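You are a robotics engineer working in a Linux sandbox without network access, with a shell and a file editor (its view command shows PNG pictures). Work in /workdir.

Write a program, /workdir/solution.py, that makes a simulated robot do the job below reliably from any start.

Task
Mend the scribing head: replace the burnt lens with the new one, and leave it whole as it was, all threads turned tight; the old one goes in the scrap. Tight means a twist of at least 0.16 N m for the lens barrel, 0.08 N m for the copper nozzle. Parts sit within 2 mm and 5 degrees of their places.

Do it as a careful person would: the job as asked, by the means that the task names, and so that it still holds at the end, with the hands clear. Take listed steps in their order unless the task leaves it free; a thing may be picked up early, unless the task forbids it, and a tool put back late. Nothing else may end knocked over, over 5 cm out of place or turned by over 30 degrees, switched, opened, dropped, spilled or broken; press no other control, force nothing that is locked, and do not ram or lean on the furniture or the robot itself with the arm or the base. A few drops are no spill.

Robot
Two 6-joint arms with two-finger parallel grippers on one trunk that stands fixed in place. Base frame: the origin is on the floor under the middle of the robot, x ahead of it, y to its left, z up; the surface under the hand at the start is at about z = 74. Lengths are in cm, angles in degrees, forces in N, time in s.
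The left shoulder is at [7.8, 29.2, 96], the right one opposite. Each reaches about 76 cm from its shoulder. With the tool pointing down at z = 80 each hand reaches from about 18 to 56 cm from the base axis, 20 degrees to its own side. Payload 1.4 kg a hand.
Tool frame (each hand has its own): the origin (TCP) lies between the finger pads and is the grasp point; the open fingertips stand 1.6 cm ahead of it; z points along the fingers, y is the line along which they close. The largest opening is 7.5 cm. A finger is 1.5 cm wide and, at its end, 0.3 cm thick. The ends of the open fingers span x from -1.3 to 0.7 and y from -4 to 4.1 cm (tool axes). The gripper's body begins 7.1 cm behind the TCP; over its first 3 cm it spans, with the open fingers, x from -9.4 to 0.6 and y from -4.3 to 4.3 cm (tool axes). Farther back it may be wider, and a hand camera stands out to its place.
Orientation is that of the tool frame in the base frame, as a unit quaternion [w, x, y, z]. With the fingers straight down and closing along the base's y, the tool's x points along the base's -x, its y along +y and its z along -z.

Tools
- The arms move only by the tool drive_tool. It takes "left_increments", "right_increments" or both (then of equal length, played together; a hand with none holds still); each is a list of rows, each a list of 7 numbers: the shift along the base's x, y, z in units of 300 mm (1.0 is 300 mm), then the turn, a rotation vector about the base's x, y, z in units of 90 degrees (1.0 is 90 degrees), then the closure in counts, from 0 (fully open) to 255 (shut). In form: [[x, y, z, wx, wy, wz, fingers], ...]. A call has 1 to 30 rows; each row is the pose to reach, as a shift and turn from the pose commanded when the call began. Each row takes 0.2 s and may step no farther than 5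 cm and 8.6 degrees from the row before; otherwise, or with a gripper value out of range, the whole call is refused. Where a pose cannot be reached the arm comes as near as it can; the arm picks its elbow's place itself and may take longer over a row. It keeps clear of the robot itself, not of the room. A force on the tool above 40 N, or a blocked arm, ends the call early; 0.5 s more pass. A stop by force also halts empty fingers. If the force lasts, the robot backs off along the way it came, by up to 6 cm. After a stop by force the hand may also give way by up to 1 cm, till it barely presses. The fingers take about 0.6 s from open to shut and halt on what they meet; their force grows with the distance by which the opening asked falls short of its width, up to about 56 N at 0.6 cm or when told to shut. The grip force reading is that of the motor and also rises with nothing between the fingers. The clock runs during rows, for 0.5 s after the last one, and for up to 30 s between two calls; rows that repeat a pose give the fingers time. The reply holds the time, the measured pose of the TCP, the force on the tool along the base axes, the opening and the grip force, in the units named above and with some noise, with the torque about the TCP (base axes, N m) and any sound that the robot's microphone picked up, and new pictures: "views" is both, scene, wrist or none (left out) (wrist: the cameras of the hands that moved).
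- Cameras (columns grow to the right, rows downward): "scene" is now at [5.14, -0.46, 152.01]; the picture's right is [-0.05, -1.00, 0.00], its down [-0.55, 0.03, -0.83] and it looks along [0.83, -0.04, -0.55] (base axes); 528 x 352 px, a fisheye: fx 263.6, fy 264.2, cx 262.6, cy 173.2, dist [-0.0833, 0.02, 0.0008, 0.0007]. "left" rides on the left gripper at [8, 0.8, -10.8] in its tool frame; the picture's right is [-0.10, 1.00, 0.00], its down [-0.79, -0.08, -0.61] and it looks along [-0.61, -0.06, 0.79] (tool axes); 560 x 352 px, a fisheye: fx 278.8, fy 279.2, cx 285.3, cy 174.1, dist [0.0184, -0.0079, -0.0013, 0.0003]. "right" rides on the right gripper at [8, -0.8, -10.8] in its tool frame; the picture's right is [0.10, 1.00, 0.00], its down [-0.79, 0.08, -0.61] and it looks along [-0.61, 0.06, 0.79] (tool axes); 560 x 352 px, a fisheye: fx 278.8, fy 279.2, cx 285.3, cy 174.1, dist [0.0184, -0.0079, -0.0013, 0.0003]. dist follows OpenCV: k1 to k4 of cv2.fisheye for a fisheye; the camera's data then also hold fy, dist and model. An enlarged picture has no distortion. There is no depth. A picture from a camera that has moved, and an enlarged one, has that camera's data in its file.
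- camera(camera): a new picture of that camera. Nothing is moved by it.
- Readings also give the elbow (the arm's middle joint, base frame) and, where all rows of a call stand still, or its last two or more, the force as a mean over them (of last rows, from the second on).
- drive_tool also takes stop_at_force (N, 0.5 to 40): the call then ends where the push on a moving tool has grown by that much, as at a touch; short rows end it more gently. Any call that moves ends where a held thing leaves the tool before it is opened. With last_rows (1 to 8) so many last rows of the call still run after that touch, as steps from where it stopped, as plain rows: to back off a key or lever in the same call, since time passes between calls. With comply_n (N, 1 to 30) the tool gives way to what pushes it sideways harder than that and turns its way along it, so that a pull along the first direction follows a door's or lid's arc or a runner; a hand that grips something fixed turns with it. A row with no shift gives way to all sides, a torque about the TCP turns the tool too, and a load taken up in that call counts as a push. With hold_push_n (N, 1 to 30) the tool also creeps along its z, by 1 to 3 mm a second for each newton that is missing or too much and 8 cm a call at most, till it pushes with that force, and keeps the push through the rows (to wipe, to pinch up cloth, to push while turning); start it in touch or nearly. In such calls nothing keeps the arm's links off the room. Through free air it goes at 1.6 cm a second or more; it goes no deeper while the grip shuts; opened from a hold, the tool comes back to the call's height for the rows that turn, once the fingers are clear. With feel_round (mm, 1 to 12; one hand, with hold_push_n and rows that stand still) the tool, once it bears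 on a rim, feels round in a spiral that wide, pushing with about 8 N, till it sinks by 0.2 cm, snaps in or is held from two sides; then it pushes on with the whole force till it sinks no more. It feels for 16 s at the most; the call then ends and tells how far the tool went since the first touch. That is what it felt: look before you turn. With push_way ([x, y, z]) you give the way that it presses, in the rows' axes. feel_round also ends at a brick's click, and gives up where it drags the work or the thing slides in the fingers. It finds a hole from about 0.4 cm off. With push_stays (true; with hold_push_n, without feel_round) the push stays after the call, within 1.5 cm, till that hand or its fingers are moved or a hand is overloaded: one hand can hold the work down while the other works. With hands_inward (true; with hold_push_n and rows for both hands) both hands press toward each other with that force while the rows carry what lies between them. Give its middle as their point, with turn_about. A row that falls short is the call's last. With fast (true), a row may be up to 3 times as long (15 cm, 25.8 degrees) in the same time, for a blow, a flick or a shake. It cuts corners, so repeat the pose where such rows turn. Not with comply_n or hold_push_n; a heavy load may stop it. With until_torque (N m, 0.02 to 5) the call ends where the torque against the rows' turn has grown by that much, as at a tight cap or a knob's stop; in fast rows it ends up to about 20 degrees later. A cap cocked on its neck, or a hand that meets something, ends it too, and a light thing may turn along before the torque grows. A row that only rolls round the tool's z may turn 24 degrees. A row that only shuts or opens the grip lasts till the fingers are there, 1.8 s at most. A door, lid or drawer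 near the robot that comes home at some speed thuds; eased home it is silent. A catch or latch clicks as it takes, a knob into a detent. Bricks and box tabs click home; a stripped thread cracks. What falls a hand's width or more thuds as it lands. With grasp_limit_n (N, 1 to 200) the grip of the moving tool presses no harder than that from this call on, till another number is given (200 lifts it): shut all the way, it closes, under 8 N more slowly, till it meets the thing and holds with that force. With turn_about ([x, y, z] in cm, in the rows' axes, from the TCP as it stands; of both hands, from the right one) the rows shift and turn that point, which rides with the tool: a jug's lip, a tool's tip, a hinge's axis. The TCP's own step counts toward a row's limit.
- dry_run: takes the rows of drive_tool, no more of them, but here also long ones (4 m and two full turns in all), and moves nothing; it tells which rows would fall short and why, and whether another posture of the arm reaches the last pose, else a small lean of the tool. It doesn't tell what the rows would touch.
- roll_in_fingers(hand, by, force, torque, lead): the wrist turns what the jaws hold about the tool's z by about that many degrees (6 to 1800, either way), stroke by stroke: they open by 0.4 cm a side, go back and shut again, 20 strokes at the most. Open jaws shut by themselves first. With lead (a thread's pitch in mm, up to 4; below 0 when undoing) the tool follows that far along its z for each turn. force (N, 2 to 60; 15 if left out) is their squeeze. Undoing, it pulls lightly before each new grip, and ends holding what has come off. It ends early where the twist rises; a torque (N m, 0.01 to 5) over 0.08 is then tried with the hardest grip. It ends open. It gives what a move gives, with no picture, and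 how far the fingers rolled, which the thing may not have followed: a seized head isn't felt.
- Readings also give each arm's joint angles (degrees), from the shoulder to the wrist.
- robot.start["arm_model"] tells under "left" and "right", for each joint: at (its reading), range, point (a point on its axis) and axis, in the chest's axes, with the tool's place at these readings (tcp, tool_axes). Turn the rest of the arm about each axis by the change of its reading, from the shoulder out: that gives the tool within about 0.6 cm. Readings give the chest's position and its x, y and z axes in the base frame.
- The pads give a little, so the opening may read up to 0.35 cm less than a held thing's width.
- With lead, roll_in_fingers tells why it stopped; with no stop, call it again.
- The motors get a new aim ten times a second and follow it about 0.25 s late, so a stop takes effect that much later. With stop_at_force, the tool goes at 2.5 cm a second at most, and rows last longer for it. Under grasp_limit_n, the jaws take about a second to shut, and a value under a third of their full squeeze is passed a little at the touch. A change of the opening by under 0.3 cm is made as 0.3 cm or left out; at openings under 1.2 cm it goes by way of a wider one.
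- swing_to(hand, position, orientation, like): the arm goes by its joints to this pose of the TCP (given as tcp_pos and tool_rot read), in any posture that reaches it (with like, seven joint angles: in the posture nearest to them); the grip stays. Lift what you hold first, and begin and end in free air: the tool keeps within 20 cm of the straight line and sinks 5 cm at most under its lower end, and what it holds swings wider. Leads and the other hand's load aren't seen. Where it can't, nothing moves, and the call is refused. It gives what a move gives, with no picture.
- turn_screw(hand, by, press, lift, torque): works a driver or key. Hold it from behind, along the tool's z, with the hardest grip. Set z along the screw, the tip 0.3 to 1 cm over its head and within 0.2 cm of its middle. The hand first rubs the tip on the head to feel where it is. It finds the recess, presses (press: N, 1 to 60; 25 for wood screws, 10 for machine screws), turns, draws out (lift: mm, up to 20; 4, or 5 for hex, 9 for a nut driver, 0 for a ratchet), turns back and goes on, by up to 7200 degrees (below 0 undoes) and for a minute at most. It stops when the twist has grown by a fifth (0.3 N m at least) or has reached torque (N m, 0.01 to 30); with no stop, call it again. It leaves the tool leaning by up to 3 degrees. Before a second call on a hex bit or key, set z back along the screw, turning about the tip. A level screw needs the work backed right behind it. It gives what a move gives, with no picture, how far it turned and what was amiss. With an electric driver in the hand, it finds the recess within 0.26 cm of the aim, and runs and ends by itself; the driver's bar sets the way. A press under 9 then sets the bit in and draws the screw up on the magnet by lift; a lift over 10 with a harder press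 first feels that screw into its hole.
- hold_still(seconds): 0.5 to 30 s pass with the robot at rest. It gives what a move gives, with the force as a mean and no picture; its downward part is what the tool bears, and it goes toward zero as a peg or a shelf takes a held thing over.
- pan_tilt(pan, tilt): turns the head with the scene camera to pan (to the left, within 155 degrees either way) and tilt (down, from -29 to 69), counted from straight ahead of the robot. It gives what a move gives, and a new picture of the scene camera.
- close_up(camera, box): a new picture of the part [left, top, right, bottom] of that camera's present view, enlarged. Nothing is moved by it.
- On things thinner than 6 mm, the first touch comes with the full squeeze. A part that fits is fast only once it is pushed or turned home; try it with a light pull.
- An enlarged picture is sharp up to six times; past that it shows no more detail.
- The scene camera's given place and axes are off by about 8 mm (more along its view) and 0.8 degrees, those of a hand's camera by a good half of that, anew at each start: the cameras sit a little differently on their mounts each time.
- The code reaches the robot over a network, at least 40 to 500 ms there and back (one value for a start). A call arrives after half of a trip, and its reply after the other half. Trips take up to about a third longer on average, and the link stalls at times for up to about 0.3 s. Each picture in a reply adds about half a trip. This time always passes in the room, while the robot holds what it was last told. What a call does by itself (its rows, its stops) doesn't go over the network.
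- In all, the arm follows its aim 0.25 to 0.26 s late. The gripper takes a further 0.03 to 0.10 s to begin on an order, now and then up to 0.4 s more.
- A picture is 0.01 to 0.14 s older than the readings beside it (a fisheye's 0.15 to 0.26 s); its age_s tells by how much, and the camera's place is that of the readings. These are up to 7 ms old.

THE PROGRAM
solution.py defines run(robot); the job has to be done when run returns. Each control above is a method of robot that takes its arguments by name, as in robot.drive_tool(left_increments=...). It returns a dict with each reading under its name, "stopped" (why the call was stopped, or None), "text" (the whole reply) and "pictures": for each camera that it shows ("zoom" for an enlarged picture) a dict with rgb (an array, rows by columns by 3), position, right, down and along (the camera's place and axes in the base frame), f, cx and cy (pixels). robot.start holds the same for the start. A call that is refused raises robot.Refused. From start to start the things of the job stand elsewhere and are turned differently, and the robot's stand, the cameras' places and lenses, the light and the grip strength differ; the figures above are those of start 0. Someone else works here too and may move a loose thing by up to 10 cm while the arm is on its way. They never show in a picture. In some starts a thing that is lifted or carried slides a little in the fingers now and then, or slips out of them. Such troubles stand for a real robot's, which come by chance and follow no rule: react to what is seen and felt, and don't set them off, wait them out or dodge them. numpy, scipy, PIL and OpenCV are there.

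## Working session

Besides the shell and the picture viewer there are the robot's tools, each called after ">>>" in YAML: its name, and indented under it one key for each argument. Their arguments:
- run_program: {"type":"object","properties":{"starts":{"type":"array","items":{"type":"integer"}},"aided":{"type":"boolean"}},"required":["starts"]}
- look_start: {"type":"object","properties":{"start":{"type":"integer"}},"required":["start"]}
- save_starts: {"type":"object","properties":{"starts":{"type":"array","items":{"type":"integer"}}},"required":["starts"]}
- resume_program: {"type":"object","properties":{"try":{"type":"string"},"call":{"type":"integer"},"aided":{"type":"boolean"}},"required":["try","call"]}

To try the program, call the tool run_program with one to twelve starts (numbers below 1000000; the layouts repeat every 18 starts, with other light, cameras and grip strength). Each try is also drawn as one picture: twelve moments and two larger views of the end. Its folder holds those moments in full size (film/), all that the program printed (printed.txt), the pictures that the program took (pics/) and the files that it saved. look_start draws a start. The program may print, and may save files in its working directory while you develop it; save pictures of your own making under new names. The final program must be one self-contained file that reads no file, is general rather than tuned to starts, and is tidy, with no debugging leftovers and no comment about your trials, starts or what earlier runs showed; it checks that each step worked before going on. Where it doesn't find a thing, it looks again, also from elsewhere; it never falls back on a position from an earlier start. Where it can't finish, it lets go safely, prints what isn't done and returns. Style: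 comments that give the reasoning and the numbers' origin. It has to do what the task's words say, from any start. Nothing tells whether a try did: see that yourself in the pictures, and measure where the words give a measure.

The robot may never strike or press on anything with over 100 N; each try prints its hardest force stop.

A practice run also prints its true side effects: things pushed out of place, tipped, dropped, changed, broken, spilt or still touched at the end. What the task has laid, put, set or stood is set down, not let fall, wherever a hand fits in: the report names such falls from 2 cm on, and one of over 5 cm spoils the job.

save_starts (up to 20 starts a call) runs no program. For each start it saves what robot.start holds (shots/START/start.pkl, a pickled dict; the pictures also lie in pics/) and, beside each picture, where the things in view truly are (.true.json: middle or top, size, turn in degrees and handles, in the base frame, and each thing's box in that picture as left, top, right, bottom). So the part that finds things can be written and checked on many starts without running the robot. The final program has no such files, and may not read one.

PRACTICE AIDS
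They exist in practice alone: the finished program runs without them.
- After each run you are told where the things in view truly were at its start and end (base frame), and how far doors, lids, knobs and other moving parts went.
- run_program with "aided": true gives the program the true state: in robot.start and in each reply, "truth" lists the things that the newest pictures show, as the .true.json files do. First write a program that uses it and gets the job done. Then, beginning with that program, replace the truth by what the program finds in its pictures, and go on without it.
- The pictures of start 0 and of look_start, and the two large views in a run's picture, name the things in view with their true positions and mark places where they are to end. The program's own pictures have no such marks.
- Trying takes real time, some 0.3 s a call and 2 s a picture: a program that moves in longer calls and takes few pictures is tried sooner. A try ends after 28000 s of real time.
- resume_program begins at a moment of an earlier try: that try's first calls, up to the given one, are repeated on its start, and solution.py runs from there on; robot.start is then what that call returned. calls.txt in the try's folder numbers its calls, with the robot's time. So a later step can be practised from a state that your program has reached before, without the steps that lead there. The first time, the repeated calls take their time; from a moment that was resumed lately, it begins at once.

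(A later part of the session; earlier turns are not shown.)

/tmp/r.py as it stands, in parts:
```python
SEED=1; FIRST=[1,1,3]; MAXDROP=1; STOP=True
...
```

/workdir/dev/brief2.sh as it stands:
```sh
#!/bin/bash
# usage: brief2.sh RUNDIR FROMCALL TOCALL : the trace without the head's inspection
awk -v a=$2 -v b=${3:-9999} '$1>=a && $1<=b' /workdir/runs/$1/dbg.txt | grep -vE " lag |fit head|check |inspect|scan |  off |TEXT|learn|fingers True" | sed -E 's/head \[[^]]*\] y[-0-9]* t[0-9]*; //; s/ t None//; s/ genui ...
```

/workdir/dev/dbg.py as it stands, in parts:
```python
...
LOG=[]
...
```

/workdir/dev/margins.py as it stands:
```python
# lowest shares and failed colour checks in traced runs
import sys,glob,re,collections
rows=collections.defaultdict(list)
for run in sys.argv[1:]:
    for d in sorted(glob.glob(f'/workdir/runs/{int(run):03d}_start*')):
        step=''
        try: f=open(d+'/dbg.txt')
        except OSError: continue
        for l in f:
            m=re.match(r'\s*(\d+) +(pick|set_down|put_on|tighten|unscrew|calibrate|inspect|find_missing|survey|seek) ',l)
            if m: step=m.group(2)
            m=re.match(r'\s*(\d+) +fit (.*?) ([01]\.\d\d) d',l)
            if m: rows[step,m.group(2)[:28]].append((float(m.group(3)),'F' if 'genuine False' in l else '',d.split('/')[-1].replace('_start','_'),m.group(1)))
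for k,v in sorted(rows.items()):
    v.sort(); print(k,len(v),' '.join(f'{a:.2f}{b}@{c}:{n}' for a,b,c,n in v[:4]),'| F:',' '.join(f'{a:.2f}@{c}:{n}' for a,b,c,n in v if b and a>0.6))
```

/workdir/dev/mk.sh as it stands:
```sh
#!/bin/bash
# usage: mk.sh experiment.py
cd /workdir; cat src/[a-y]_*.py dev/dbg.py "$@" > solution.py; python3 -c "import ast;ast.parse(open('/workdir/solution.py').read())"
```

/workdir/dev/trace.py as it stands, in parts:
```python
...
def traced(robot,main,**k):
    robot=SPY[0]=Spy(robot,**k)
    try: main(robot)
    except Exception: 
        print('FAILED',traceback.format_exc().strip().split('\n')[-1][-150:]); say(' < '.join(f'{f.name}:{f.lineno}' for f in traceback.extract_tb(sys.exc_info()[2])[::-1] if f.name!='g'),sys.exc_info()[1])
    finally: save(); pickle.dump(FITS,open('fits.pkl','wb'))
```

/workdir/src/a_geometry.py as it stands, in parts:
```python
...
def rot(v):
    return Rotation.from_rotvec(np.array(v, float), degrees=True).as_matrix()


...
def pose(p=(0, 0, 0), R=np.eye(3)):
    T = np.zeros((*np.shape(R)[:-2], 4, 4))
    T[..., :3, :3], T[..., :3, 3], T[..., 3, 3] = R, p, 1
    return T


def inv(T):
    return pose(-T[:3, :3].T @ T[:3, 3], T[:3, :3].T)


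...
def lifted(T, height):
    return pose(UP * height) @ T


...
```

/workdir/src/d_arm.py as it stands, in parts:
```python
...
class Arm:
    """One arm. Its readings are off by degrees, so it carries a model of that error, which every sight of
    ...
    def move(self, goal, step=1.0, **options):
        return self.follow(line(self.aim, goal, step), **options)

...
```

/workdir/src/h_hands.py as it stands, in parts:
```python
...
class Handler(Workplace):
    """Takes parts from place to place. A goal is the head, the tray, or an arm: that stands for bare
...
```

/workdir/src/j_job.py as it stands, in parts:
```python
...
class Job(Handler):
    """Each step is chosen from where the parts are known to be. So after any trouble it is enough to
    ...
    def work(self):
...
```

View /workdir/pics/m.png

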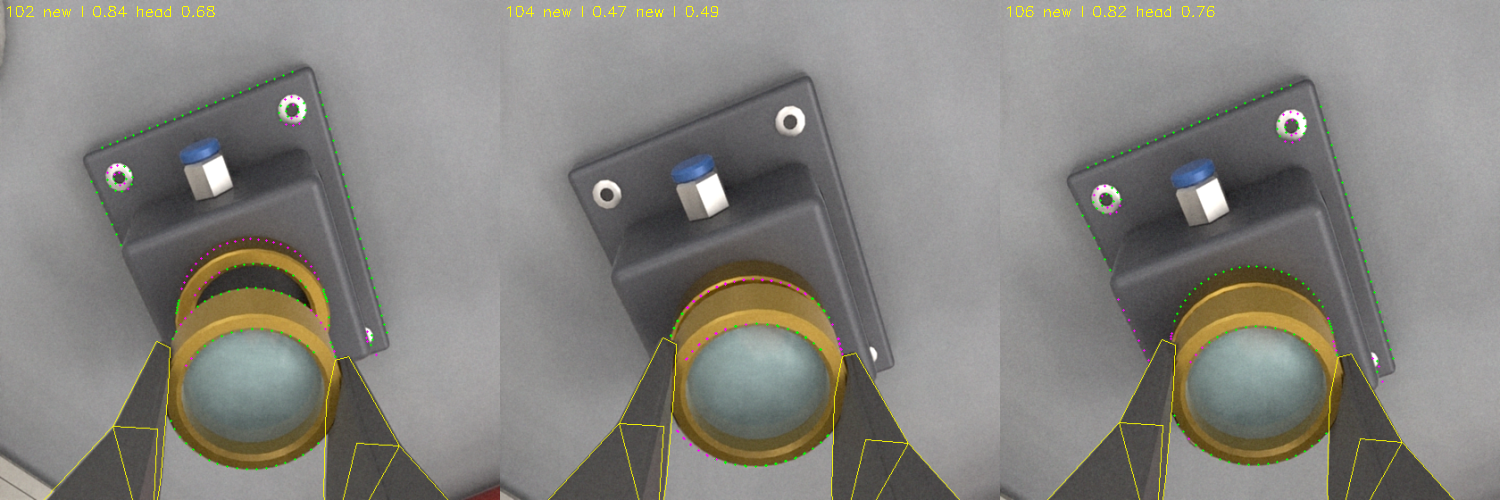

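```bash
cd /workdir; cat > dev/r6.py <<'E'
# the bottom ring stays behind and the fingers catch the rest, tilted
def run(robot):
    rng=np.random.default_rng(int(abs(robot.start['left_joint angles'][0]*1000+robot.start['left_contact_force'][0]*10))+SEED)
    size=SIZES[rng.integers(len(SIZES))]; tilt=rng.choice(TILTS); state={}
    _pick=Handler.pick; _sq=Arm.squeeze
    def pick(self,part,goal):
        if 'done' in state or len(part.rings)!=size: return _pick(self,part,goal)
        def sq(arm,force,width):
            Arm.squeeze=_sq; state['done']=1; state['hold']=inv(arm.T)@part.T; start=arm.aim
            up=lifted(start,1.4); turn=up@pose([0,0,1])@pose(R=rot([0,tilt,0]))@pose([0,0,-1])
            arm.move(turn,0.5); r=_sq(arm,force,width); arm.move(lifted(turn,1.0),0.4); arm.move(lifted(up,1.0),0.4)
            print('CAUGHT',len(LOG),size,'tilt',tilt); return r
        Arm.squeeze=sq
        try: _pick(self,part,goal)
        finally: Arm.squeeze=_sq
        part.hold=state['hold']
    Handler.pick=pick
    _step=Job.step; nowhere=[0]
    def step(self):
        try: _step(self)
        except Trouble as e:
            nowhere[0]+='nowhere' in str(e) or 'out of reach' in str(e)
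            if nowhere[0]>=3: raise RuntimeError(str(e))
            raise
    Job.step=step
    traced(robot,lambda robot:Job(robot).work())
E
(echo "SEED=1; SIZES=[4,4,3]; TILTS=[0,12,-12,20,-20]"; cat dev/r6.py) > /tmp/r.py; dev/mk.sh dev/trace.py /tmp/r.py
```

```text
(no output)
```

>>> run_program:
  starts: [183,184,185,186]
  aided: true

```text
start 183: the program ran to its end; ended at 449 s after 270 calls; force stops 0; side effects: none; picture: runs/045_start183/film.png
truly, at the start (base frame, cm): scribing head middle [47.1, -8.3, 76.6], turned -146.0 degrees; lens middle [52.9, -21.8, 74.9], turned 159.0 degrees; lens barrel middle [47.1, -8.3, 82.7], turned -146.0 degrees; copper nozzle middle [47.1, -8.3, 87.5], turned -146.0 degrees; scrap top [45.8, 7.3, 74.4], turned 116.0 degrees; scrap tray middle [45.8, 7.3, 75.1], turned -64.0 degrees; lens coaster middle [48.5, -31.0, 74.3], turned -90.0 degrees; leaflet middle [66.3, -14.3, 88.3], turned -91.0 degrees; green hose plug middle [36.1, 33.3, 74.7], turned -180.0 degrees; red hose plug middle [40.3, 31.8, 74.7], turned -180.0 degrees; yellow hose plug middle [44.5, 33.3, 74.7], turned -180.0 degrees; white hose plug middle [48.7, 31.8, 74.7], turned -180.0 degrees
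truly, at the end (base frame, cm): scribing head middle [47.3, -8.1, 76.6], turned -150.0 degrees; lens middle [47.3, -8.1, 79.7], turned -172.0 degrees; lens barrel middle [47.3, -8.1, 82.7], turned -83.0 degrees; copper nozzle middle [47.3, -8.1, 87.5], turned -83.0 degrees; burnt lens middle [44.1, 6.2, 75.3], turned -123.0 degrees; scrap top [45.8, 7.3, 74.4], turned 116.0 degrees; green hose plug middle [36.1, 33.3, 74.7], turned -180.0 degrees; red hose plug middle [40.3, 31.8, 74.7], turned -180.0 degrees; yellow hose plug middle [44.5, 33.3, 74.7], turned -180.0 degrees; white hose plug middle [48.7, 31.8, 74.7], turned -180.0 degrees; lens coaster middle [48.5, -31.0, 74.3], turned -90.0 degrees; blue hose plug middle [52.9, 33.3, 74.7], turned -180.0 degrees; scrap tray middle [45.8, 7.3, 75.1], turned -64.0 degrees
The head is mended.

start 184: the program ran to its end; ended at 478 s after 259 calls; force stops 0; side effects: none; picture: runs/045_start184/film.png
truly, at the start (base frame, cm): scribing head middle [26.5, -18.7, 76.6], turned -86.0 degrees; lens middle [42.3, -16.5, 74.9], turned -119.0 degrees; lens barrel middle [26.5, -18.7, 82.7], turned -86.0 degrees; copper nozzle middle [26.5, -18.7, 87.5], turned -86.0 degrees; scrap top [34.1, 7.9, 74.4], turned 85.0 degrees; red hose plug middle [30.3, 36.8, 74.7], turned -180.0 degrees; yellow hose plug middle [34.5, 38.3, 74.7], turned -180.0 degrees; green hose plug middle [26.1, 38.3, 74.7], turned -180.0 degrees; white hose plug middle [38.7, 36.8, 74.7], turned -180.0 degrees; blue hose plug middle [42.9, 38.3, 74.7], turned -180.0 degrees; lens coaster middle [38.5, -26.0, 74.3], turned -90.0 degrees; scrap tray middle [34.1, 7.9, 75.1], turned -95.0 degrees; leaflet middle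 [55.8, -13.0, 88.3], turned -91.0 degrees
truly, at the end (base frame, cm): scribing head middle [26.6, -18.7, 76.6], turned -86.0 degrees; lens middle [26.6, -18.7, 79.7], turned -86.0 degrees; lens barrel middle [26.6, -18.7, 82.7], turned 38.0 degrees; copper nozzle middle [26.6, -18.7, 87.5], turned 38.0 degrees; burnt lens middle [34.0, 7.9, 75.3], turned -148.0 degrees; scrap top [34.1, 7.9, 74.4], turned 85.0 degrees; green hose plug middle [26.1, 38.3, 74.7], turned -180.0 degrees; red hose plug middle [30.3, 36.8, 74.7], turned -180.0 degrees; yellow hose plug middle [34.5, 38.3, 74.7], turned -180.0 degrees; white hose plug middle [38.7, 36.8, 74.7], turned -180.0 degrees; blue hose plug middle [42.9, 38.3, 74.7], turned -180.0 degrees; lens coaster middle [38.5, -26.0, 74.3], turned -90.0 degrees; leaflet middle [55.8, -13.0, 88.3], turned -91.0 degrees; scrap tray middle [34.1, 7.9, 75.1], turned -95.0 degrees
The head is mended.

start 185: the program ran to its end; ended at 473 s after 268 calls; force stops 0; side effects: none; picture: runs/045_start185/film.png
truly, at the start (base frame, cm): scribing head middle [29.6, 8.6, 76.6], turned -17.0 degrees; lens middle [32.1, 23.0, 74.9], turned -17.0 degrees; lens barrel middle [29.6, 8.6, 82.7], turned -17.0 degrees; copper nozzle middle [29.6, 8.6, 87.5], turned -17.0 degrees; scrap top [22.0, 39.6, 74.4], turned 131.0 degrees; scrap tray middle [22.0, 39.6, 75.1], turned -49.0 degrees; leaflet middle [51.5, 27.9, 88.3], turned -45.0 degrees; lens coaster middle [45.6, 8.8, 74.3], turned -45.0 degrees; white hose plug middle [1.4, 53.4, 74.7], turned -135.0 degrees; blue hose plug middle [3.3, 57.4, 74.7], turned -135.0 degrees; yellow hose plug middle [-2.6, 51.5, 74.7], turned -135.0 degrees
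truly, at the end (base frame, cm): scribing head middle [29.7, 8.5, 76.6], turned -18.0 degrees; lens middle [29.8, 8.5, 79.7], turned -75.0 degrees; spacer ring middle [29.8, 8.4, 81.1], turned -18.0 degrees; cover window middle [29.8, 8.4, 82.5], turned -18.0 degrees; gas ring middle [29.8, 8.4, 83.9], turned -18.0 degrees; lens barrel middle [29.7, 8.5, 82.7], turned 56.0 degrees; copper nozzle middle [29.7, 8.5, 87.5], turned 56.0 degrees; burnt lens middle [23.5, 38.3, 75.3], turned 113.0 degrees; scrap top [22.0, 39.6, 74.4], turned 131.0 degrees; scrap tray middle [22.0, 39.6, 75.1], turned -49.0 degrees; leaflet middle [51.5, 27.9, 88.3], turned -45.0 degrees; white hose plug middle [1.4, 53.4, 74.7], turned -135.0 degrees; blue hose plug middle [3.3, 57.4, 74.7], turned -135.0 degrees; yellow hose plug middle [-2.6, 51.5, 74.7], turned -135.0 degrees; lens coaster middle [45.6, 8.8, 74.3], turned -45.0 degrees
Trouble: the new lens is not where or as it was.
The head is mended.

start 186: the program ran to its end; ended at 438 s after 272 calls; force stops 0; side effects: none; picture: runs/045_start186/film.png
truly, at the start (base frame, cm): scribing head middle [47.6, 3.4, 76.6], turned -56.0 degrees; lens middle [53.4, 13.4, 74.9], turned -118.0 degrees; lens barrel middle [47.6, 3.4, 82.7], turned -56.0 degrees; copper nozzle middle [47.6, 3.4, 87.5], turned -56.0 degrees; scrap top [36.5, 22.0, 74.4], turned 119.0 degrees; scrap tray middle [36.5, 22.0, 75.1], turned -61.0 degrees; leaflet middle [59.2, 35.5, 88.3], turned -45.0 degrees; lens coaster middle [59.8, 8.8, 74.3], turned -45.0 degrees
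truly, at the end (base frame, cm): scribing head middle [47.6, 3.2, 76.6], turned -60.0 degrees; lens middle [47.6, 3.3, 79.7], turned -137.0 degrees; lens barrel middle [47.6, 3.2, 82.7], turned 13.0 degrees; copper nozzle middle [47.6, 3.2, 87.5], turned 13.0 degrees; burnt lens middle [36.5, 22.1, 75.3], turned -36.0 degrees; scrap top [36.5, 22.0, 74.4], turned 119.0 degrees; scrap tray middle [36.5, 22.0, 75.1], turned -61.0 degrees; white hose plug middle [15.5, 53.4, 74.7], turned -135.0 degrees; leaflet middle [59.2, 35.5, 88.3], turned -45.0 degrees; blue hose plug middle [17.5, 57.4, 74.7], turned -135.0 degrees
The head is mended.
```

```bash
cd /workdir; sed -i 's/_pick=Handler.pick/_pick=Job.pick/; s/    Handler.pick=pick/    Job.pick=pick/' dev/r6.py; (echo "SEED=1; SIZES=[4,4,3]; TILTS=[0,12,-12,20,-20]"; cat dev/r6.py) > /tmp/r.py; dev/mk.sh dev/trace.py /tmp/r.py; python3 dev/margins.py 45 | cut -c1-150 | awk '{print}' | head -30; ps aux --sort=-%cpu | head -4 | cut -c1-150
```

```text
('inspect', 'head') 3 0.73@045_185:95 0.73@045_185:95 0.97@045_185:95 | F: 
('pick', 'barrel') 12 0.79@045_183:140 0.92@045_183:69 0.94@045_186:145 0.95@045_184:66 | F: 
('pick', 'burnt lens') 8 0.94@045_184:243 0.95@045_183:252 0.95@045_186:259 0.96@045_183:254 | F: 
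('pick', 'burnt lens with what is on i') 8 0.80@045_183:123 0.85@045_183:121 0.92@045_185:115 0.95@045_186:112 | F: 
('pick', 'head') 20 0.85@045_183:82 0.87@045_185:75 0.90@045_185:77 0.90@045_186:79 | F: 
('pick', 'new lens') 9 0.04F@045_185:91 0.94@045_184:93 0.94@045_185:101 0.94@045_185:99 | F: 
('put_on', 'barrel') 20 0.75@045_183:145 0.75@045_183:147 0.75@045_183:149 0.79@045_184:138 | F: 
('put_on', 'gas ring') 4 0.97@045_185:131 0.99@045_183:135 0.99@045_186:140 1.00@045_184:126 | F: 
('put_on', 'head') 74 0.72@045_185:107 0.75@045_185:105 0.77@045_186:140 0.78@045_185:112 | F: 
('put_on', 'new lens') 20 0.37F@045_183:104 0.85@045_185:107 0.87@045_184:103 0.89@045_183:118 | F: 
('put_on', 'spacer ring with what is on ') 19 0.93@045_184:123 0.94@045_184:119 0.94@045_184:121 0.94@045_186:117 | F: 
('set_down', 'barrel') 8 0.91@045_186:69 0.93@045_183:72 1.00@045_183:77 1.00@045_184:69 | F: 
('set_down', 'burnt lens') 8 0.92@045_183:259 0.94@045_183:267 0.95@045_186:269 0.96@045_184:256 | F: 
('set_down', 'burnt lens with what is on i') 8 0.70@045_183:88 0.77@045_183:93 0.90@045_185:83 0.92@045_186:85 | F: 
('set_down', 'scrap tray') 4 0.87@045_183:260 0.93@045_185:260 0.94@045_186:264 1.00@045_184:250 | F: 
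('tighten', 'head') 44 0.95@045_185:246 0.97@045_183:180 0.97@045_183:186 0.97@045_183:191 | F: 
('unscrew', 'head') 32 0.97@045_183:27 0.97@045_183:33 0.97@045_183:38 0.97@045_183:43 | F: 
USER       PID %CPU %MEM    VSZ   RSS TTY      STAT START   TIME COMMAND
agent    12011 20.0  0.1   7112  4236 ?        R    01:27   0:00 ps aux --sort=-%cpu
root     10842  1.5  0.0      0     0 ?        I    00:15   1:08 [kdamond.0]
```

>>> run_program:
  starts: [187,188,189,190]
  aided: true

```text
start 187: the program ran to its end; ended at 611 s after 305 calls; force stops 0; side effects: none; picture: runs/046_start187/film.png
truly, at the start (base frame, cm): scribing head middle [38.3, 9.0, 76.6], turned -123.0 degrees; lens middle [35.9, 22.1, 74.9], turned -139.0 degrees; lens barrel middle [38.3, 9.0, 82.7], turned -123.0 degrees; copper nozzle middle [38.3, 9.0, 87.5], turned -123.0 degrees; scrap top [23.3, 31.5, 74.4], turned 115.0 degrees; leaflet middle [46.3, 33.0, 88.3], turned -44.0 degrees; scrap tray middle [23.3, 31.5, 75.1], turned -65.0 degrees; lens coaster middle [49.1, 5.3, 74.3], turned -45.0 degrees
truly, at the end (base frame, cm): scribing head middle [38.4, 8.9, 76.6], turned -122.0 degrees; lens middle [38.4, 8.9, 79.7], turned -157.0 degrees; spacer ring middle [28.5, 5.1, 74.9], turned -136.0 degrees; cover window middle [42.6, 21.0, 74.9], turned -39.0 degrees; gas ring middle [42.6, 20.9, 76.3], turned -39.0 degrees; lens barrel middle [26.2, 13.4, 78.4], turned -80.0 degrees; copper nozzle middle [26.2, 13.4, 83.2], turned -80.0 degrees; burnt lens middle [38.4, -2.9, 74.9], turned -135.0 degrees; scrap top [23.3, 31.5, 74.4], turned 115.0 degrees; leaflet middle [46.3, 33.0, 88.3], turned -44.0 degrees; scrap tray middle [23.3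, 31.5, 75.1], turned -65.0 degrees; blue hose plug middle [6.8, 53.9, 74.7], turned -135.0 degrees
CAUGHT 119 3 tilt 12
Trouble: the spacer ring with what is on it has slid in the fingers.
Trouble: the spacer ring with what is on it is not where or as it was.
Trouble: the spacer ring is not where or as it was.
Trouble: the spacer ring is not where or as it was.
Trouble: the spacer ring is not where or as it was.
Trouble: the spacer ring is not where or as it was.
Trouble: the spacer ring is not where or as it was.
Not finished: the head is not whole; the threads are not tight; the burnt lens has not been seen in the scrap.

start 188: the program ran to its end; ended at 588 s after 332 calls; force stops 0; side effects: none; picture: runs/046_start188/film.png
truly, at the start (base frame, cm): scribing head middle [48.2, -7.2, 76.6], turned -90.0 degrees; lens middle [61.4, -13.5, 74.9], turned -154.0 degrees; lens barrel middle [48.2, -7.2, 82.7], turned -90.0 degrees; copper nozzle middle [48.2, -7.2, 87.5], turned -90.0 degrees; scrap top [56.3, 9.1, 74.4], turned 83.0 degrees; scrap tray middle [56.3, 9.1, 75.1], turned -97.0 degrees; green hose plug middle [46.1, 33.3, 74.7], turned -180.0 degrees; lens coaster middle [58.5, -31.0, 74.3], turned -90.0 degrees; red hose plug middle [50.3, 31.8, 74.7], turned -180.0 degrees
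truly, at the end (base frame, cm): scribing head middle [48.4, -7.1, 76.6], turned -91.0 degrees; lens barrel middle [48.4, -7.1, 82.7], turned -29.0 degrees; copper nozzle middle [48.4, -7.1, 87.5], turned -29.0 degrees; burnt lens middle [55.0, 7.9, 75.3], turned -46.0 degrees; scrap top [56.3, 9.1, 74.4], turned 83.0 degrees; green hose plug middle [46.1, 33.3, 74.7], turned -180.0 degrees; red hose plug middle [50.3, 31.8, 74.7], turned -180.0 degrees; yellow hose plug middle [54.5, 33.3, 74.7], turned -180.0 degrees; lens coaster middle [58.5, -31.0, 74.3], turned -90.0 degrees; white hose plug middle [58.7, 31.8, 74.7], turned -180.0 degrees; blue hose plug middle [62.9, 33.3, 74.7], turned -180.0 degrees
CAUGHT 84 4 tilt 0
Trouble: the burnt lens with what is on it has slid in the fingers.
Trouble: the burnt lens with what is on it is not where or as it was.
Trouble: the new lens is not where or as it was.
The head is mended.

start 189: the program ran to its end; ended at 645 s after 253 calls; force stops 6, the hardest at 40 N; side effects: none; picture: runs/046_start189/film.png
truly, at the start (base frame, cm): scribing head middle [48.9, -9.5, 76.6], turned -61.0 degrees; lens middle [68.4, -8.0, 74.9], turned 19.0 degrees; lens barrel middle [48.9, -9.5, 82.7], turned -61.0 degrees; copper nozzle middle [48.9, -9.5, 87.5], turned -61.0 degrees; scrap top [39.1, 5.8, 74.4], turned 104.0 degrees; scrap tray middle [39.1, 5.8, 75.1], turned -76.0 degrees; red hose plug middle [20.2, 22.7, 74.7], turned -135.0 degrees; green hose plug middle [16.2, 20.8, 74.7], turned -135.0 degrees; yellow hose plug middle [22.1, 26.7, 74.7], turned -135.0 degrees; white hose plug middle [26.2, 28.6, 74.7], turned -135.0 degrees; blue hose plug middle [28.1, 32.7, 74.7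], turned -135.0 degrees
truly, at the end (base frame, cm): scribing head middle [48.9, -9.5, 76.6], turned -60.0 degrees; lens middle [68.4, -8.0, 74.9], turned 19.0 degrees; spacer ring middle [26.6, 15.2, 74.9], turned -2.0 degrees; cover window middle [56.5, 0.5, 74.9], turned -78.0 degrees; gas ring middle [56.5, 0.5, 76.3], turned -78.0 degrees; lens barrel middle [58.8, -23.2, 78.4], turned -14.0 degrees; copper nozzle middle [58.8, -23.2, 83.2], turned -14.0 degrees; burnt lens middle [48.9, -9.5, 79.7], turned -61.0 degrees; scrap top [39.1, 5.8, 74.4], turned 104.0 degrees; blue hose plug middle [28.1, 32.7, 74.7], turned -135.0 degrees; white hose plug middle [26.2, 28.6, 74.7], turned -135.0 degrees; yellow hose plug middle [22.1, 26.7, 74.7], turned -135.0 degrees; red hose plug middle [20.2, 22.7, 74.7], turned -135.0 degrees; scrap tray middle [39.1, 5.8, 75.1], turned -76.0 degrees
as.
Trouble: the hand was stopped in row 14 (left hand): the force on the tool passed its limit at 40 N (the readings are from after the stop); the commanded pose is now the measured one.
Trouble: the hand was stopped in row 15 (left hand): the force on the tool passed its limit at 40 N (the readings are from after the stop); the commanded pose is now the measured one.
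Trouble: the hand was stopped in row 16 (left hand): the arm was blocked; the commanded pose is now the measured one.
Trouble: the hand was stopped in row 15 (left hand): the arm was blocked (forearm on something outside); the commanded pose is now the measured one.
Trouble: the hand was stopped in row 15 (left hand): the arm was blocked; the commanded pose is now the measured one.
Trouble: the hand was stopped in row 15 (left hand): the arm was blocked; the commanded pose is now the measured one.
Trouble: the hand was stopped in row 16 (left hand): the arm was blocked (forearm on something outside); the commanded pose is now the measured one.
Trouble: the hand was stopped in row 15 (left hand): the force on the tool passed its limit at 40 N (the readings are from after the stop); the commanded pose is now the measured one.
Trouble: the hand was stopped in row 16 (left hand): the arm was blocked (forearm on something outside); the commanded pose is now the measured one.
Trouble: the hand was stopped in row 15 (left hand): the arm was blocked (forearm on something outside); the commanded pose is now the measured one.
Trouble: the hand was stopped in row 16 (left hand): the arm was blocked (forearm on something outside); the commanded pose is now the measured one.
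Trouble: the hand was stopped in row 15 (left hand): the force on the tool passed its limit at 40 N (the readings are from after the stop); the commanded pose is now the measured one.
Trouble: the hand was stopped in row 15 (left hand): the arm was blocked (forearm on something outside); the commanded pose is now the measured one.
Trouble: the hand was stopped in row 15 (left hand): the force on the tool passed its limit at 40 N (the readings are from after the stop); the commanded pose is now the measured one.
Trouble: the hand was stopped in row 15 (left hand): the force on the tool passed its limit at 40 N (the readings are from after the stop); the commanded pose is now the measured one.
Not finished: the new lens is not in the head; the head is not whole; the threads are not tight; the burnt lens has not been seen in the scrap.

start 190: the program ran to its end; ended at 657 s after 348 calls; force stops 0; side effects: none; picture: runs/046_start190/film.png
truly, at the start (base frame, cm): scribing head middle [36.2, -5.1, 76.6], turned -114.0 degrees; lens middle [23.3, -7.0, 74.9], turned 128.0 degrees; lens barrel middle [36.2, -5.1, 82.7], turned -114.0 degrees; copper nozzle middle [36.2, -5.1, 87.5], turned -114.0 degrees; scrap top [37.0, 13.3, 74.4], turned 74.0 degrees; scrap tray middle [37.0, 13.3, 75.1], turned -106.0 degrees; lens coaster middle [38.5, -16.0, 74.3], turned -90.0 degrees; leaflet middle [54.4, -5.1, 88.3], turned -88.0 degrees
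truly, at the end (base frame, cm): scribing head middle [36.3, -5.4, 76.6], turned -123.0 degrees; lens middle [36.3, -5.4, 79.7], turned 105.0 degrees; lens barrel middle [36.3, -5.4, 82.7], turned -48.0 degrees; copper nozzle middle [36.3, -5.4, 87.5], turned -48.0 degrees; burnt lens middle [37.2, 13.2, 75.3], turned -109.0 degrees; scrap top [37.0, 13.3, 74.4], turned 74.0 degrees; red hose plug middle [30.3, 46.8, 74.7], turned -180.0 degrees; green hose plug middle [26.1, 48.3, 74.7], turned -180.0 degrees; yellow hose plug middle [34.5, 48.3, 74.7], turned -180.0 degrees; white hose plug middle [38.7, 46.8, 74.7], turned -180.0 degrees; blue hose plug middle [42.9, 48.3, 74.7], turned -180.0 degrees; lens coaster middle [38.5, -16.0, 74.3], turned -90.0 degrees; scrap tray middle [37.0, 13.3, 75.1], turned -106.0 degrees; leaflet middle [54.4, -5.1, 88.3], turned -88.0 degrees
Trouble: the barrel slipped out of the fingers.
CAUGHT 100 4 tilt 0
Trouble: the burnt lens with what is on it has slid in the fingers.
Trouble: the burnt lens with what is on it is not where or as it was.
The head is mended.
```

```bash
cd /workdir; dev/brief2.sh 046_start187 118 260 | head -75
```

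```text
 120 put_on spacer ring with what is on it t 208.9
 120 route 10 to [39.45 9.07 84.78] hd -32 lean 15 clear 1.9
 122 fit spacer ring with what is on it 0.30 d [0.2 -0.2 -0.23 -2.38 -2.95 -0.04] at [40.02 8.78 81.86] gFalse
 122 fit spacer ring with what is on it 0.46 d [-0.45 0.14 -0.94 -2.72 -2.25 -0.03] at [39.37 9.12 81.15] gFalse
 122 !! the spacer ring with what is on it has slid in the fingers
 122 set_down spacer ring with what is on it
 122 route 11 to [41.44 18.99 78.59] hd -17 lean 14 clear 1.6
 124 fit spacer ring with what is on it 0.20 d [-0.25 0.14 0.31 -0.85 -0.93 -0.01] at [41.5 19.06 76.25] gFalse
 124 fit spacer ring with what is on it 0.29 d [0.44 -0.26 0.4 1.05 -1.2 0. ] at [42.19 18.66 76.34] gFalse
 129 fit spacer ring with what is on it 0.72 d [0.15 -0.17 -1.41 0.25 0.55 0.09] at [41.94 18.73 72.59] gFalse
 129 !! the spacer ring with what is on it is not where or as it was
 131 route 4 to [33.58 12.72 92.05] hd -32 lean 15 clear 3.2
 133 fit new lens 0.96 d [0.03 -0.01 -0.06 0.38 0.33 0. ] at [39.76 9.01 78.72] gTrue
 133 TRUE spacer [38.3, -2.9, 76.3] t0; cover [40.8, 18.7, 74.9] t0; gas [40.8, 18.8, 76.3] t0; burnt [38.3, -2.9, 74.9] t0
 133 find_missing 
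 136 spot cover window with what is on it 2 [42.1 18.9 75.6] axis [0.02 0. 1. ] toppled True
 139 spot spacer ring 1 [39.5 -2.6 76.3] axis [0.01 -0.01 1. ] toppled True
 139 TRUE spacer [38.3, -2.9, 76.3] t0; cover [40.8, 18.7, 74.9] t0; gas [40.8, 18.8, 76.3] t0; burnt [38.3, -2.9, 74.9] t0
 139 pick cover window with what is on it
 140 route 5 to [40.16 19.84 80.97] hd -25 lean 22 clear 2.5
 142 fit cover window with what is on it 0.97 d [-0.05 -0.2 -0.08 0.53 -0.39 0.11] at [41.99 18.68 73.9 ] gTrue
 144 fit cover window with what is on it 0.97 d [0.1 -0.01 0.02 0.04 -0.36 0.02] at [42.09 18.67 73.92] gTrue
 146 squeeze (15, 3.49) True 3.43
 147 set_down cover window with what is on it t 264.1
 147 route 15 to [43.5 20.79 78.48] hd 43 lean 22 clear 2.2
 149 fit cover window with what is on it 0.97 d [-0.14 -0.11 0.07 0.13 0.15 -0. ] at [43.66 20.86 76.02] gTrue
 154 fit cover window with what is on it 0.95 d [0.04 -0.16 0.01 0.25 0.21 -0.02] at [43.77 20.87 74.01] gTrue
 154 TRUE spacer [38.3, -2.9, 76.3] t0; cover [42.6, 21.0, 74.9] t0; gas [42.6, 20.9, 76.3] t0; burnt [38.3, -2.9, 74.9] t0
 154 pick spacer ring
 155 route 17 to [39.12 -2.34 81.42] hd -36 lean 7 clear 1.4
 157 fit spacer ring 0.94 d [0.27 -0.19 0.38 0.78 0.69 -0.11] at [39.79 -2.79 75.82] gTrue
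 159 fit spacer ring 0.81 d [0.04 -0.06 -0.12 -0.09 -0.38 -0.19] at [39.83 -2.84 75.7 ] gTrue
 161 squeeze (15, 3.49) True 3.41
 163 set_down spacer ring t 305.1
 163 route 7 to [29.75 5.08 78.59] hd -38 lean 8 clear 2.1
 165 fit spacer ring 0.95 d [0.09 -0.03 0.23 -1.36 0.04 0.01] at [29.95 5.07 76.14] gTrue
 170 fit spacer ring 0.91 d [0.04 0.01 0.23 1.4 0.86 -0.08] at [29.77 5.04 74.23] gTrue
 170 TRUE spacer [28.4, 5.2, 74.9] t0; cover [42.6, 21.0, 74.9] t0; gas [42.6, 20.9, 76.3] t0; burnt [38.4, -2.9, 74.9] t0
 170 pick spacer ring head
 171 route 10 to [30.25 5.96 80.09] hd -110 lean 14 clear 1.5
 173 fit spacer ring 0.94 d [0.32 -0.04 -0.06 -0.39 -1.4 -0.02] at [30.09 5. 74.17] gFalse
 173 !! the spacer ring is not where or as it was
 175 route 11 to [33.57 12.85 91.94] hd -32 lean 15 clear 2.8
 177 fit new lens 0.96 d [0.02 -0.01 -0.04 0.6 0.25 -0. ] at [39.8 9.06 78.71] gTrue
 177 TRUE spacer [28.4, 5.2, 74.9] t0; cover [42.6, 21.0, 74.9] t0; gas [42.6, 20.9, 76.3] t0; burnt [38.4, -2.9, 74.9] t0
 177 find_missing 
 180 route 13 to [34.92 12.64 92. ] hd -125 lean 5 clear 6.3
 186 spot spacer ring 1 [30. 5.1 75.1] axis [0.52 0.76 0.39] toppled True
 186 TRUE spacer [28.4, 5.2, 74.9] t0; cover [42.6, 21.0, 74.9] t0; gas [42.6, 20.9, 76.3] t0; burnt [38.4, -2.9, 74.9] t0
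 186 pick spacer ring
 187 route 5 to [30.65 5.92 79.72] hd -124 lean 7 clear 2.0
 189 fit spacer ring 0.00 d [0. 0. 0. 0. 0. 0.] at [29.5 4.44 74.8 ] gFalse
 189 !! the spacer ring is not where or as it was
 191 route 13 to [33.62 12.92 91.92] hd -32 lean 15 clear 2.9
 193 fit new lens 0.96 d [0.03 -0.01 -0.06 0.51 0.15 -0. ] at [39.81 9.05 78.71] gTrue
 193 TRUE spacer [28.4, 5.2, 74.9] t0; cover [42.6, 21.0, 74.9] t0; gas [42.6, 20.9, 76.3] t0; burnt [38.4, -2.9, 74.9] t0
 193 find_missing 
 196 route 13 to [35.42 12.6 92. ] hd -124 lean 5 clear 6.3
 200 route 11 to [25.08 11.52 92. ] hd -44 lean 5 clear 5.5
 205 spot spacer ring 1 [29.7 5.1 75.3] axis [-0.46 0.78 0.43] toppled True
 205 TRUE spacer [28.4, 5.2, 74.9] t0; cover [42.6, 21.0, 74.9] t0; gas [42.6, 20.9, 76.3] t0; burnt [38.4, -2.9, 74.9] t0
 205 pick spacer ring
 206 route 5 to [28.92 6.35 79.85] hd -60 lean 12 clear 1.3
 208 fit spacer ring 0.50 d [0.17 -0.22 -0.49 13.76 9.13 -1.63] at [30.32 4.22 74.4 ] gTrue
 208 !! the spacer ring is not where or as it was
 210 route 4 to [33.61 12.87 91.94] hd -32 lean 15 clear 4.0
 212 fit new lens 0.96 d [0.05 -0.03 -0.09 0.38 0.22 -0. ] at [39.66 8.91 78.68] gTrue
 212 TRUE spacer [28.4, 5.2, 74.9] t0; cover [42.6, 21.0, 74.9] t0; gas [42.6, 20.9, 76.3] t0; burnt [38.4, -2.9, 74.9] t0
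 212 find_missing 
 216 route 13 to [33.63 12.99 92. ] hd -126 lean 5 clear 6.3
 222 route 11 to [23.26 12.23 92. ] hd -46 lean 5 clear 4.2
 237 route 11 to [22.21 1.89 92. ] hd 34 lean 5 clear 4.2
 242 spot spacer ring 1 [29.6 4.8 75.2] axis [0.04 0.02 1. ] toppled True
 242 TRUE spacer [28.4, 5.2, 74.9] t0; cover [42.6, 21.0, 74.9] t0; gas [42.6, 20.9, 76.3] t0; burnt [38.4, -2.9, 74.9] t0
 242 pick spacer ring
```

```bash
cd /workdir; head -4 runs/046_start189/printed.txt | cut -c1-200; dev/brief2.sh 046_start189 80 205 | head -75; grep TEXT runs/046_start189/dbg.txt | head -3 | cut -c1-400
```

```text
CAUGHT 85 4 tilt -20
Trouble: the burnt lens with what is on it has slid in the fingers.
Trouble: the burnt lens with what is on it is not where or as it was.
Trouble: the spacer ring is not where or as it was.
 82 squeeze (15, 3.49) True 3.46
 86 set_down burnt lens with what is on it t 151.4
 86 route 18 to [25.66 15.56 78.64] hd 83 lean 15 clear 1.4
 88 fit burnt lens with what is on it 0.21 d [-0.08 -0.59 -0.16 -0.97 -0.59 0. ] at [25.76 15.2 75.95] gFalse
 88 fit burnt lens with what is on it 0.19 d [-0.09 -0.59 -0.16 -0.6 2.28 0. ] at [25.74 15.2 75.96] gFalse
 88 !! the burnt lens with what is on it has slid in the fingers
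 88 set_down burnt lens with what is on it
 88 route 1 to [25.66 15.56 78.64] hd 83 lean 15 clear 2.0
 90 fit burnt lens with what is on it 0.22 d [-0.09 -0.56 -0.17 -0.5 0.77 -0. ] at [25.75 15.23 75.94] gFalse
 90 fit burnt lens with what is on it 0.16 d [0.05 -0.58 -0.19 -0.95 0.89 0. ] at [25.89 15.21 75.92] gFalse
 95 fit burnt lens with what is on it 0.42 d [0.02 -0.87 0.24 -0.08 0.33 -0.01] at [25.78 15. 74.24] gFalse
 95 !! the burnt lens with what is on it is not where or as it was
 97 route 11 to [41.16 -13.25 91.98] hd 25 lean 15 clear 4.2
 99 fit burnt lens 0.96 d [-0.04 -0.01 -0.04 -0.18 0.41 -0. ] at [47.57 -10.08 78.7 ] gTrue
 99 TRUE spacer [26.6, 15.2, 74.9] t0; cover [26.6, 15.2, 76.3] t0; gas [26.6, 15.2, 77.7] t0; burnt [48.9, -9.5, 79.7] t0
 99 find_missing 
 104 spot spacer ring 1 [25.4 14.5 75.4] axis [0. -0.02 -1. ] toppled True
 104 route 13 to [17.35 14.37 92. ] hd -6 lean 5 clear 4.2
 108 spot cover window with what is on it 2 [25.6 14.9 77.3] axis [0.02 -0.01 1. ] toppled True
 108 TRUE spacer [26.6, 15.2, 74.9] t0; cover [26.6, 15.2, 76.3] t0; gas [26.6, 15.2, 77.7] t0; burnt [48.9, -9.5, 79.7] t0
 108 pick cover window with what is on it
 109 route 17 to [26.15 12.03 82.32] hd 98 lean 31 clear 1.8
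 111 fit cover window with what is on it 1.00 d [0.08 0.07 0.01 -0.14 -1.12 -0.03] at [25.65 15.03 75.74] gTrue
 113 fit cover window with what is on it 0.76 d [-0.15 0.12 0.07 0.26 0.18 -0.12] at [25.5 15.14 75.81] gTrue
 115 squeeze (15, 3.49) True 3.4
 117 set_down cover window with what is on it t 213.2
 117 route 21 to [55.15 -0.3 78.42] hd 23 lean 30 clear 2.6
 119 fit cover window with what is on it 0.67 d [0.05 0.01 0.05 0.11 -1.55 -0.01] at [55.48 -0.16 76.2 ] gTrue
 124 fit cover window with what is on it 0.97 d [-0.29 0.03 0.27 -0.08 0.37 0.03] at [55.32 -0.05 74.27] gTrue
 124 TRUE spacer [26.6, 15.2, 74.9] t0; cover [56.5, 0.5, 74.9] t0; gas [56.5, 0.5, 76.3] t0; burnt [48.9, -9.5, 79.7] t0
 124 route 17 to [28.54 -38.22 101. ] hd -20 lean 0 clear 2.2
 125 calibrate head t 248.4
 125 route 16 to [42.38 -5.01 91.9 ] hd -44 lean 15 clear 5.8
 128 route 3 to [41.33 -6.65 91.97] hd -28 lean 15 clear 9.6
 130 route 5 to [44.03 -3.78 91.97] hd -60 lean 15 clear 9.8
 132 route 3 to [41.16 -3.39 89.98] hd -44 lean 12 clear 7.8
 134 pick spacer ring
 135 route 17 to [27.78 16.21 79.14] hd 34 lean 38 clear 1.8
 137 fit spacer ring 0.89 d [-0.76 -0.21 -1.93 139.36 -82.92 -17.11] at [24.8 14.44 74.35] gTrue
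 137 route 16 to [27.3 14.31 79.75] hd -63 lean 27 clear 2.2
 139 fit spacer ring 0.00 d [0. 0. 0. 0. 0. 0.] at [24.8 14.44 74.35] gTrue
 139 !! the spacer ring is not where or as it was
 141 route 9 to [42.55 -4.94 91.97] hd -44 lean 15 clear 4.7
 143 fit burnt lens 0.93 d [-0.02 -0.03 -0.06 0.13 0.06 -0. ] at [47.77 -9.95 78.76] gTrue
 143 TRUE spacer [26.6, 15.2, 74.9] t0; cover [56.5, 0.5, 74.9] t0; gas [56.5, 0.5, 76.3] t0; burnt [48.9, -9.5, 79.7] t0
 143 find_missing 
 144 route 11 to [30.87 21.59 92. ] hd -116 lean 5 clear 9.1
 151 route 18 to [19.7 17.15 92. ] hd -20 lean 5 clear 1.2
 164 spot spacer ring 1 [29.9 47.8 74.7] axis [0.45 0.45 0.77] toppled True
 164 TRUE spacer [26.6, 15.2, 74.9] t0; cover [56.5, 0.5, 74.9] t0; gas [56.5, 0.5, 76.3] t0; burnt [48.9, -9.5, 79.7] t0
 164 pick spacer ring
 165 route 20 to [31.44 49.42 79.29] hd 45 lean 24 clear 1.1
 166 !! the hand was stopped in row 14 (left hand): the force on the tool passed its limit at 40 N (the readings are from after the stop); the commanded pose is now the m
 168 route 14 to [42.62 -4.9 92.01] hd -44 lean 15 clear 4.7
 170 fit burnt lens 0.93 d [-0.03 -0.02 -0.05 0.08 0.11 -0. ] at [47.79 -9.92 78.8 ] gTrue
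 170 TRUE spacer [26.6, 15.2, 74.9] t0; cover [56.5, 0.5, 74.9] t0; gas [56.5, 0.5, 76.3] t0; burnt [48.9, -9.5, 79.7] t0
 170 pick spacer ring
 171 route 19 to [31.44 49.42 79.29] hd 45 lean 24 clear 2.2
 172 !! the hand was stopped in row 15 (left hand): the force on the tool passed its limit at 40 N (the readings are from after the stop); the commanded pose is now the m
 174 route 13 to [42.67 -4.88 92.05] hd -44 lean 15 clear 4.7
 176 fit burnt lens 0.95 d [-0.03 -0.02 -0.05 0.17 0.06 -0. ] at [47.81 -9.89 78.8 ] gTrue
 176 TRUE spacer [26.6, 15.2, 74.9] t0; cover [56.5, 0.5, 74.9] t0; gas [56.5, 0.5, 76.3] t0; burnt [48.9, -9.5, 79.7] t0
 176 pick spacer ring
 177 route 19 to [31.44 49.42 79.29] hd 45 lean 24 clear 2.2
 178 !! the hand was stopped in row 16 (left hand): the arm was blocked; the commanded pose is now the measured one
 180 route 14 to [42.69 -4.84 92.04] hd -44 lean 15 clear 4.7
 182 fit burnt lens 0.95 d [-0.02 -0.03 -0.08 0.08 0.05 -0. ] at [47.64 -9.8 78.7 ] gTrue
 182 TRUE spacer [26.6, 15.2, 74.9] t0; cover [56.5, 0.5, 74.9] t0; gas [56.5, 0.5, 76.3] t0; burnt [48.9, -9.5, 79.7] t0
 182 pick spacer ring
 183 route 19 to [31.44 49.42 79.29] hd 45 lean 24 clear 2.2
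 184 !! the hand was stopped in row 15 (left hand): the arm was blocked (forearm on something outside); the commanded pose is now the measured one
 186 route 13 to [42.54 -4.76 91.99] hd -44 lean 15 clear 4.7
 188 fit burnt lens 0.95 d [-0.01 -0.04 -0.07 -0.09 0.01 0. ] at [47.83 -9.88 78.74] gTrue
 188 TRUE spacer [26.6, 15.2, 74.9] t0; cover [56.5, 0.5, 74.9] t0; gas [56.5, 0.5, 76.3] t0; burnt [48.9, -9.5, 79.7] t0
 188 pick spacer ring
 166   TEXT ['the left forearm leant on something, up to 23 N', 'stops so far: 1, the hardest at 40 N', 'stopped in row 14 (left hand): the force on the tool passed its limit at 40 N (the readings are from after the stop); the commanded pose is now the measured one']
 172   TEXT ['the left forearm leant on something, up to 12 N', 'stops so far: 2, the hardest at 40 N', 'stopped in row 15 (left hand): the force on the tool passed its limit at 40 N (the readings are from after the stop); the commanded pose is now the measured one']
 178   TEXT ['the left forearm leant on something, up to 28 N', 'stops so far: 3, the hardest at 40 N', 'stopped in row 16 (left hand): the arm was blocked; the commanded pose is now the measured one']
```

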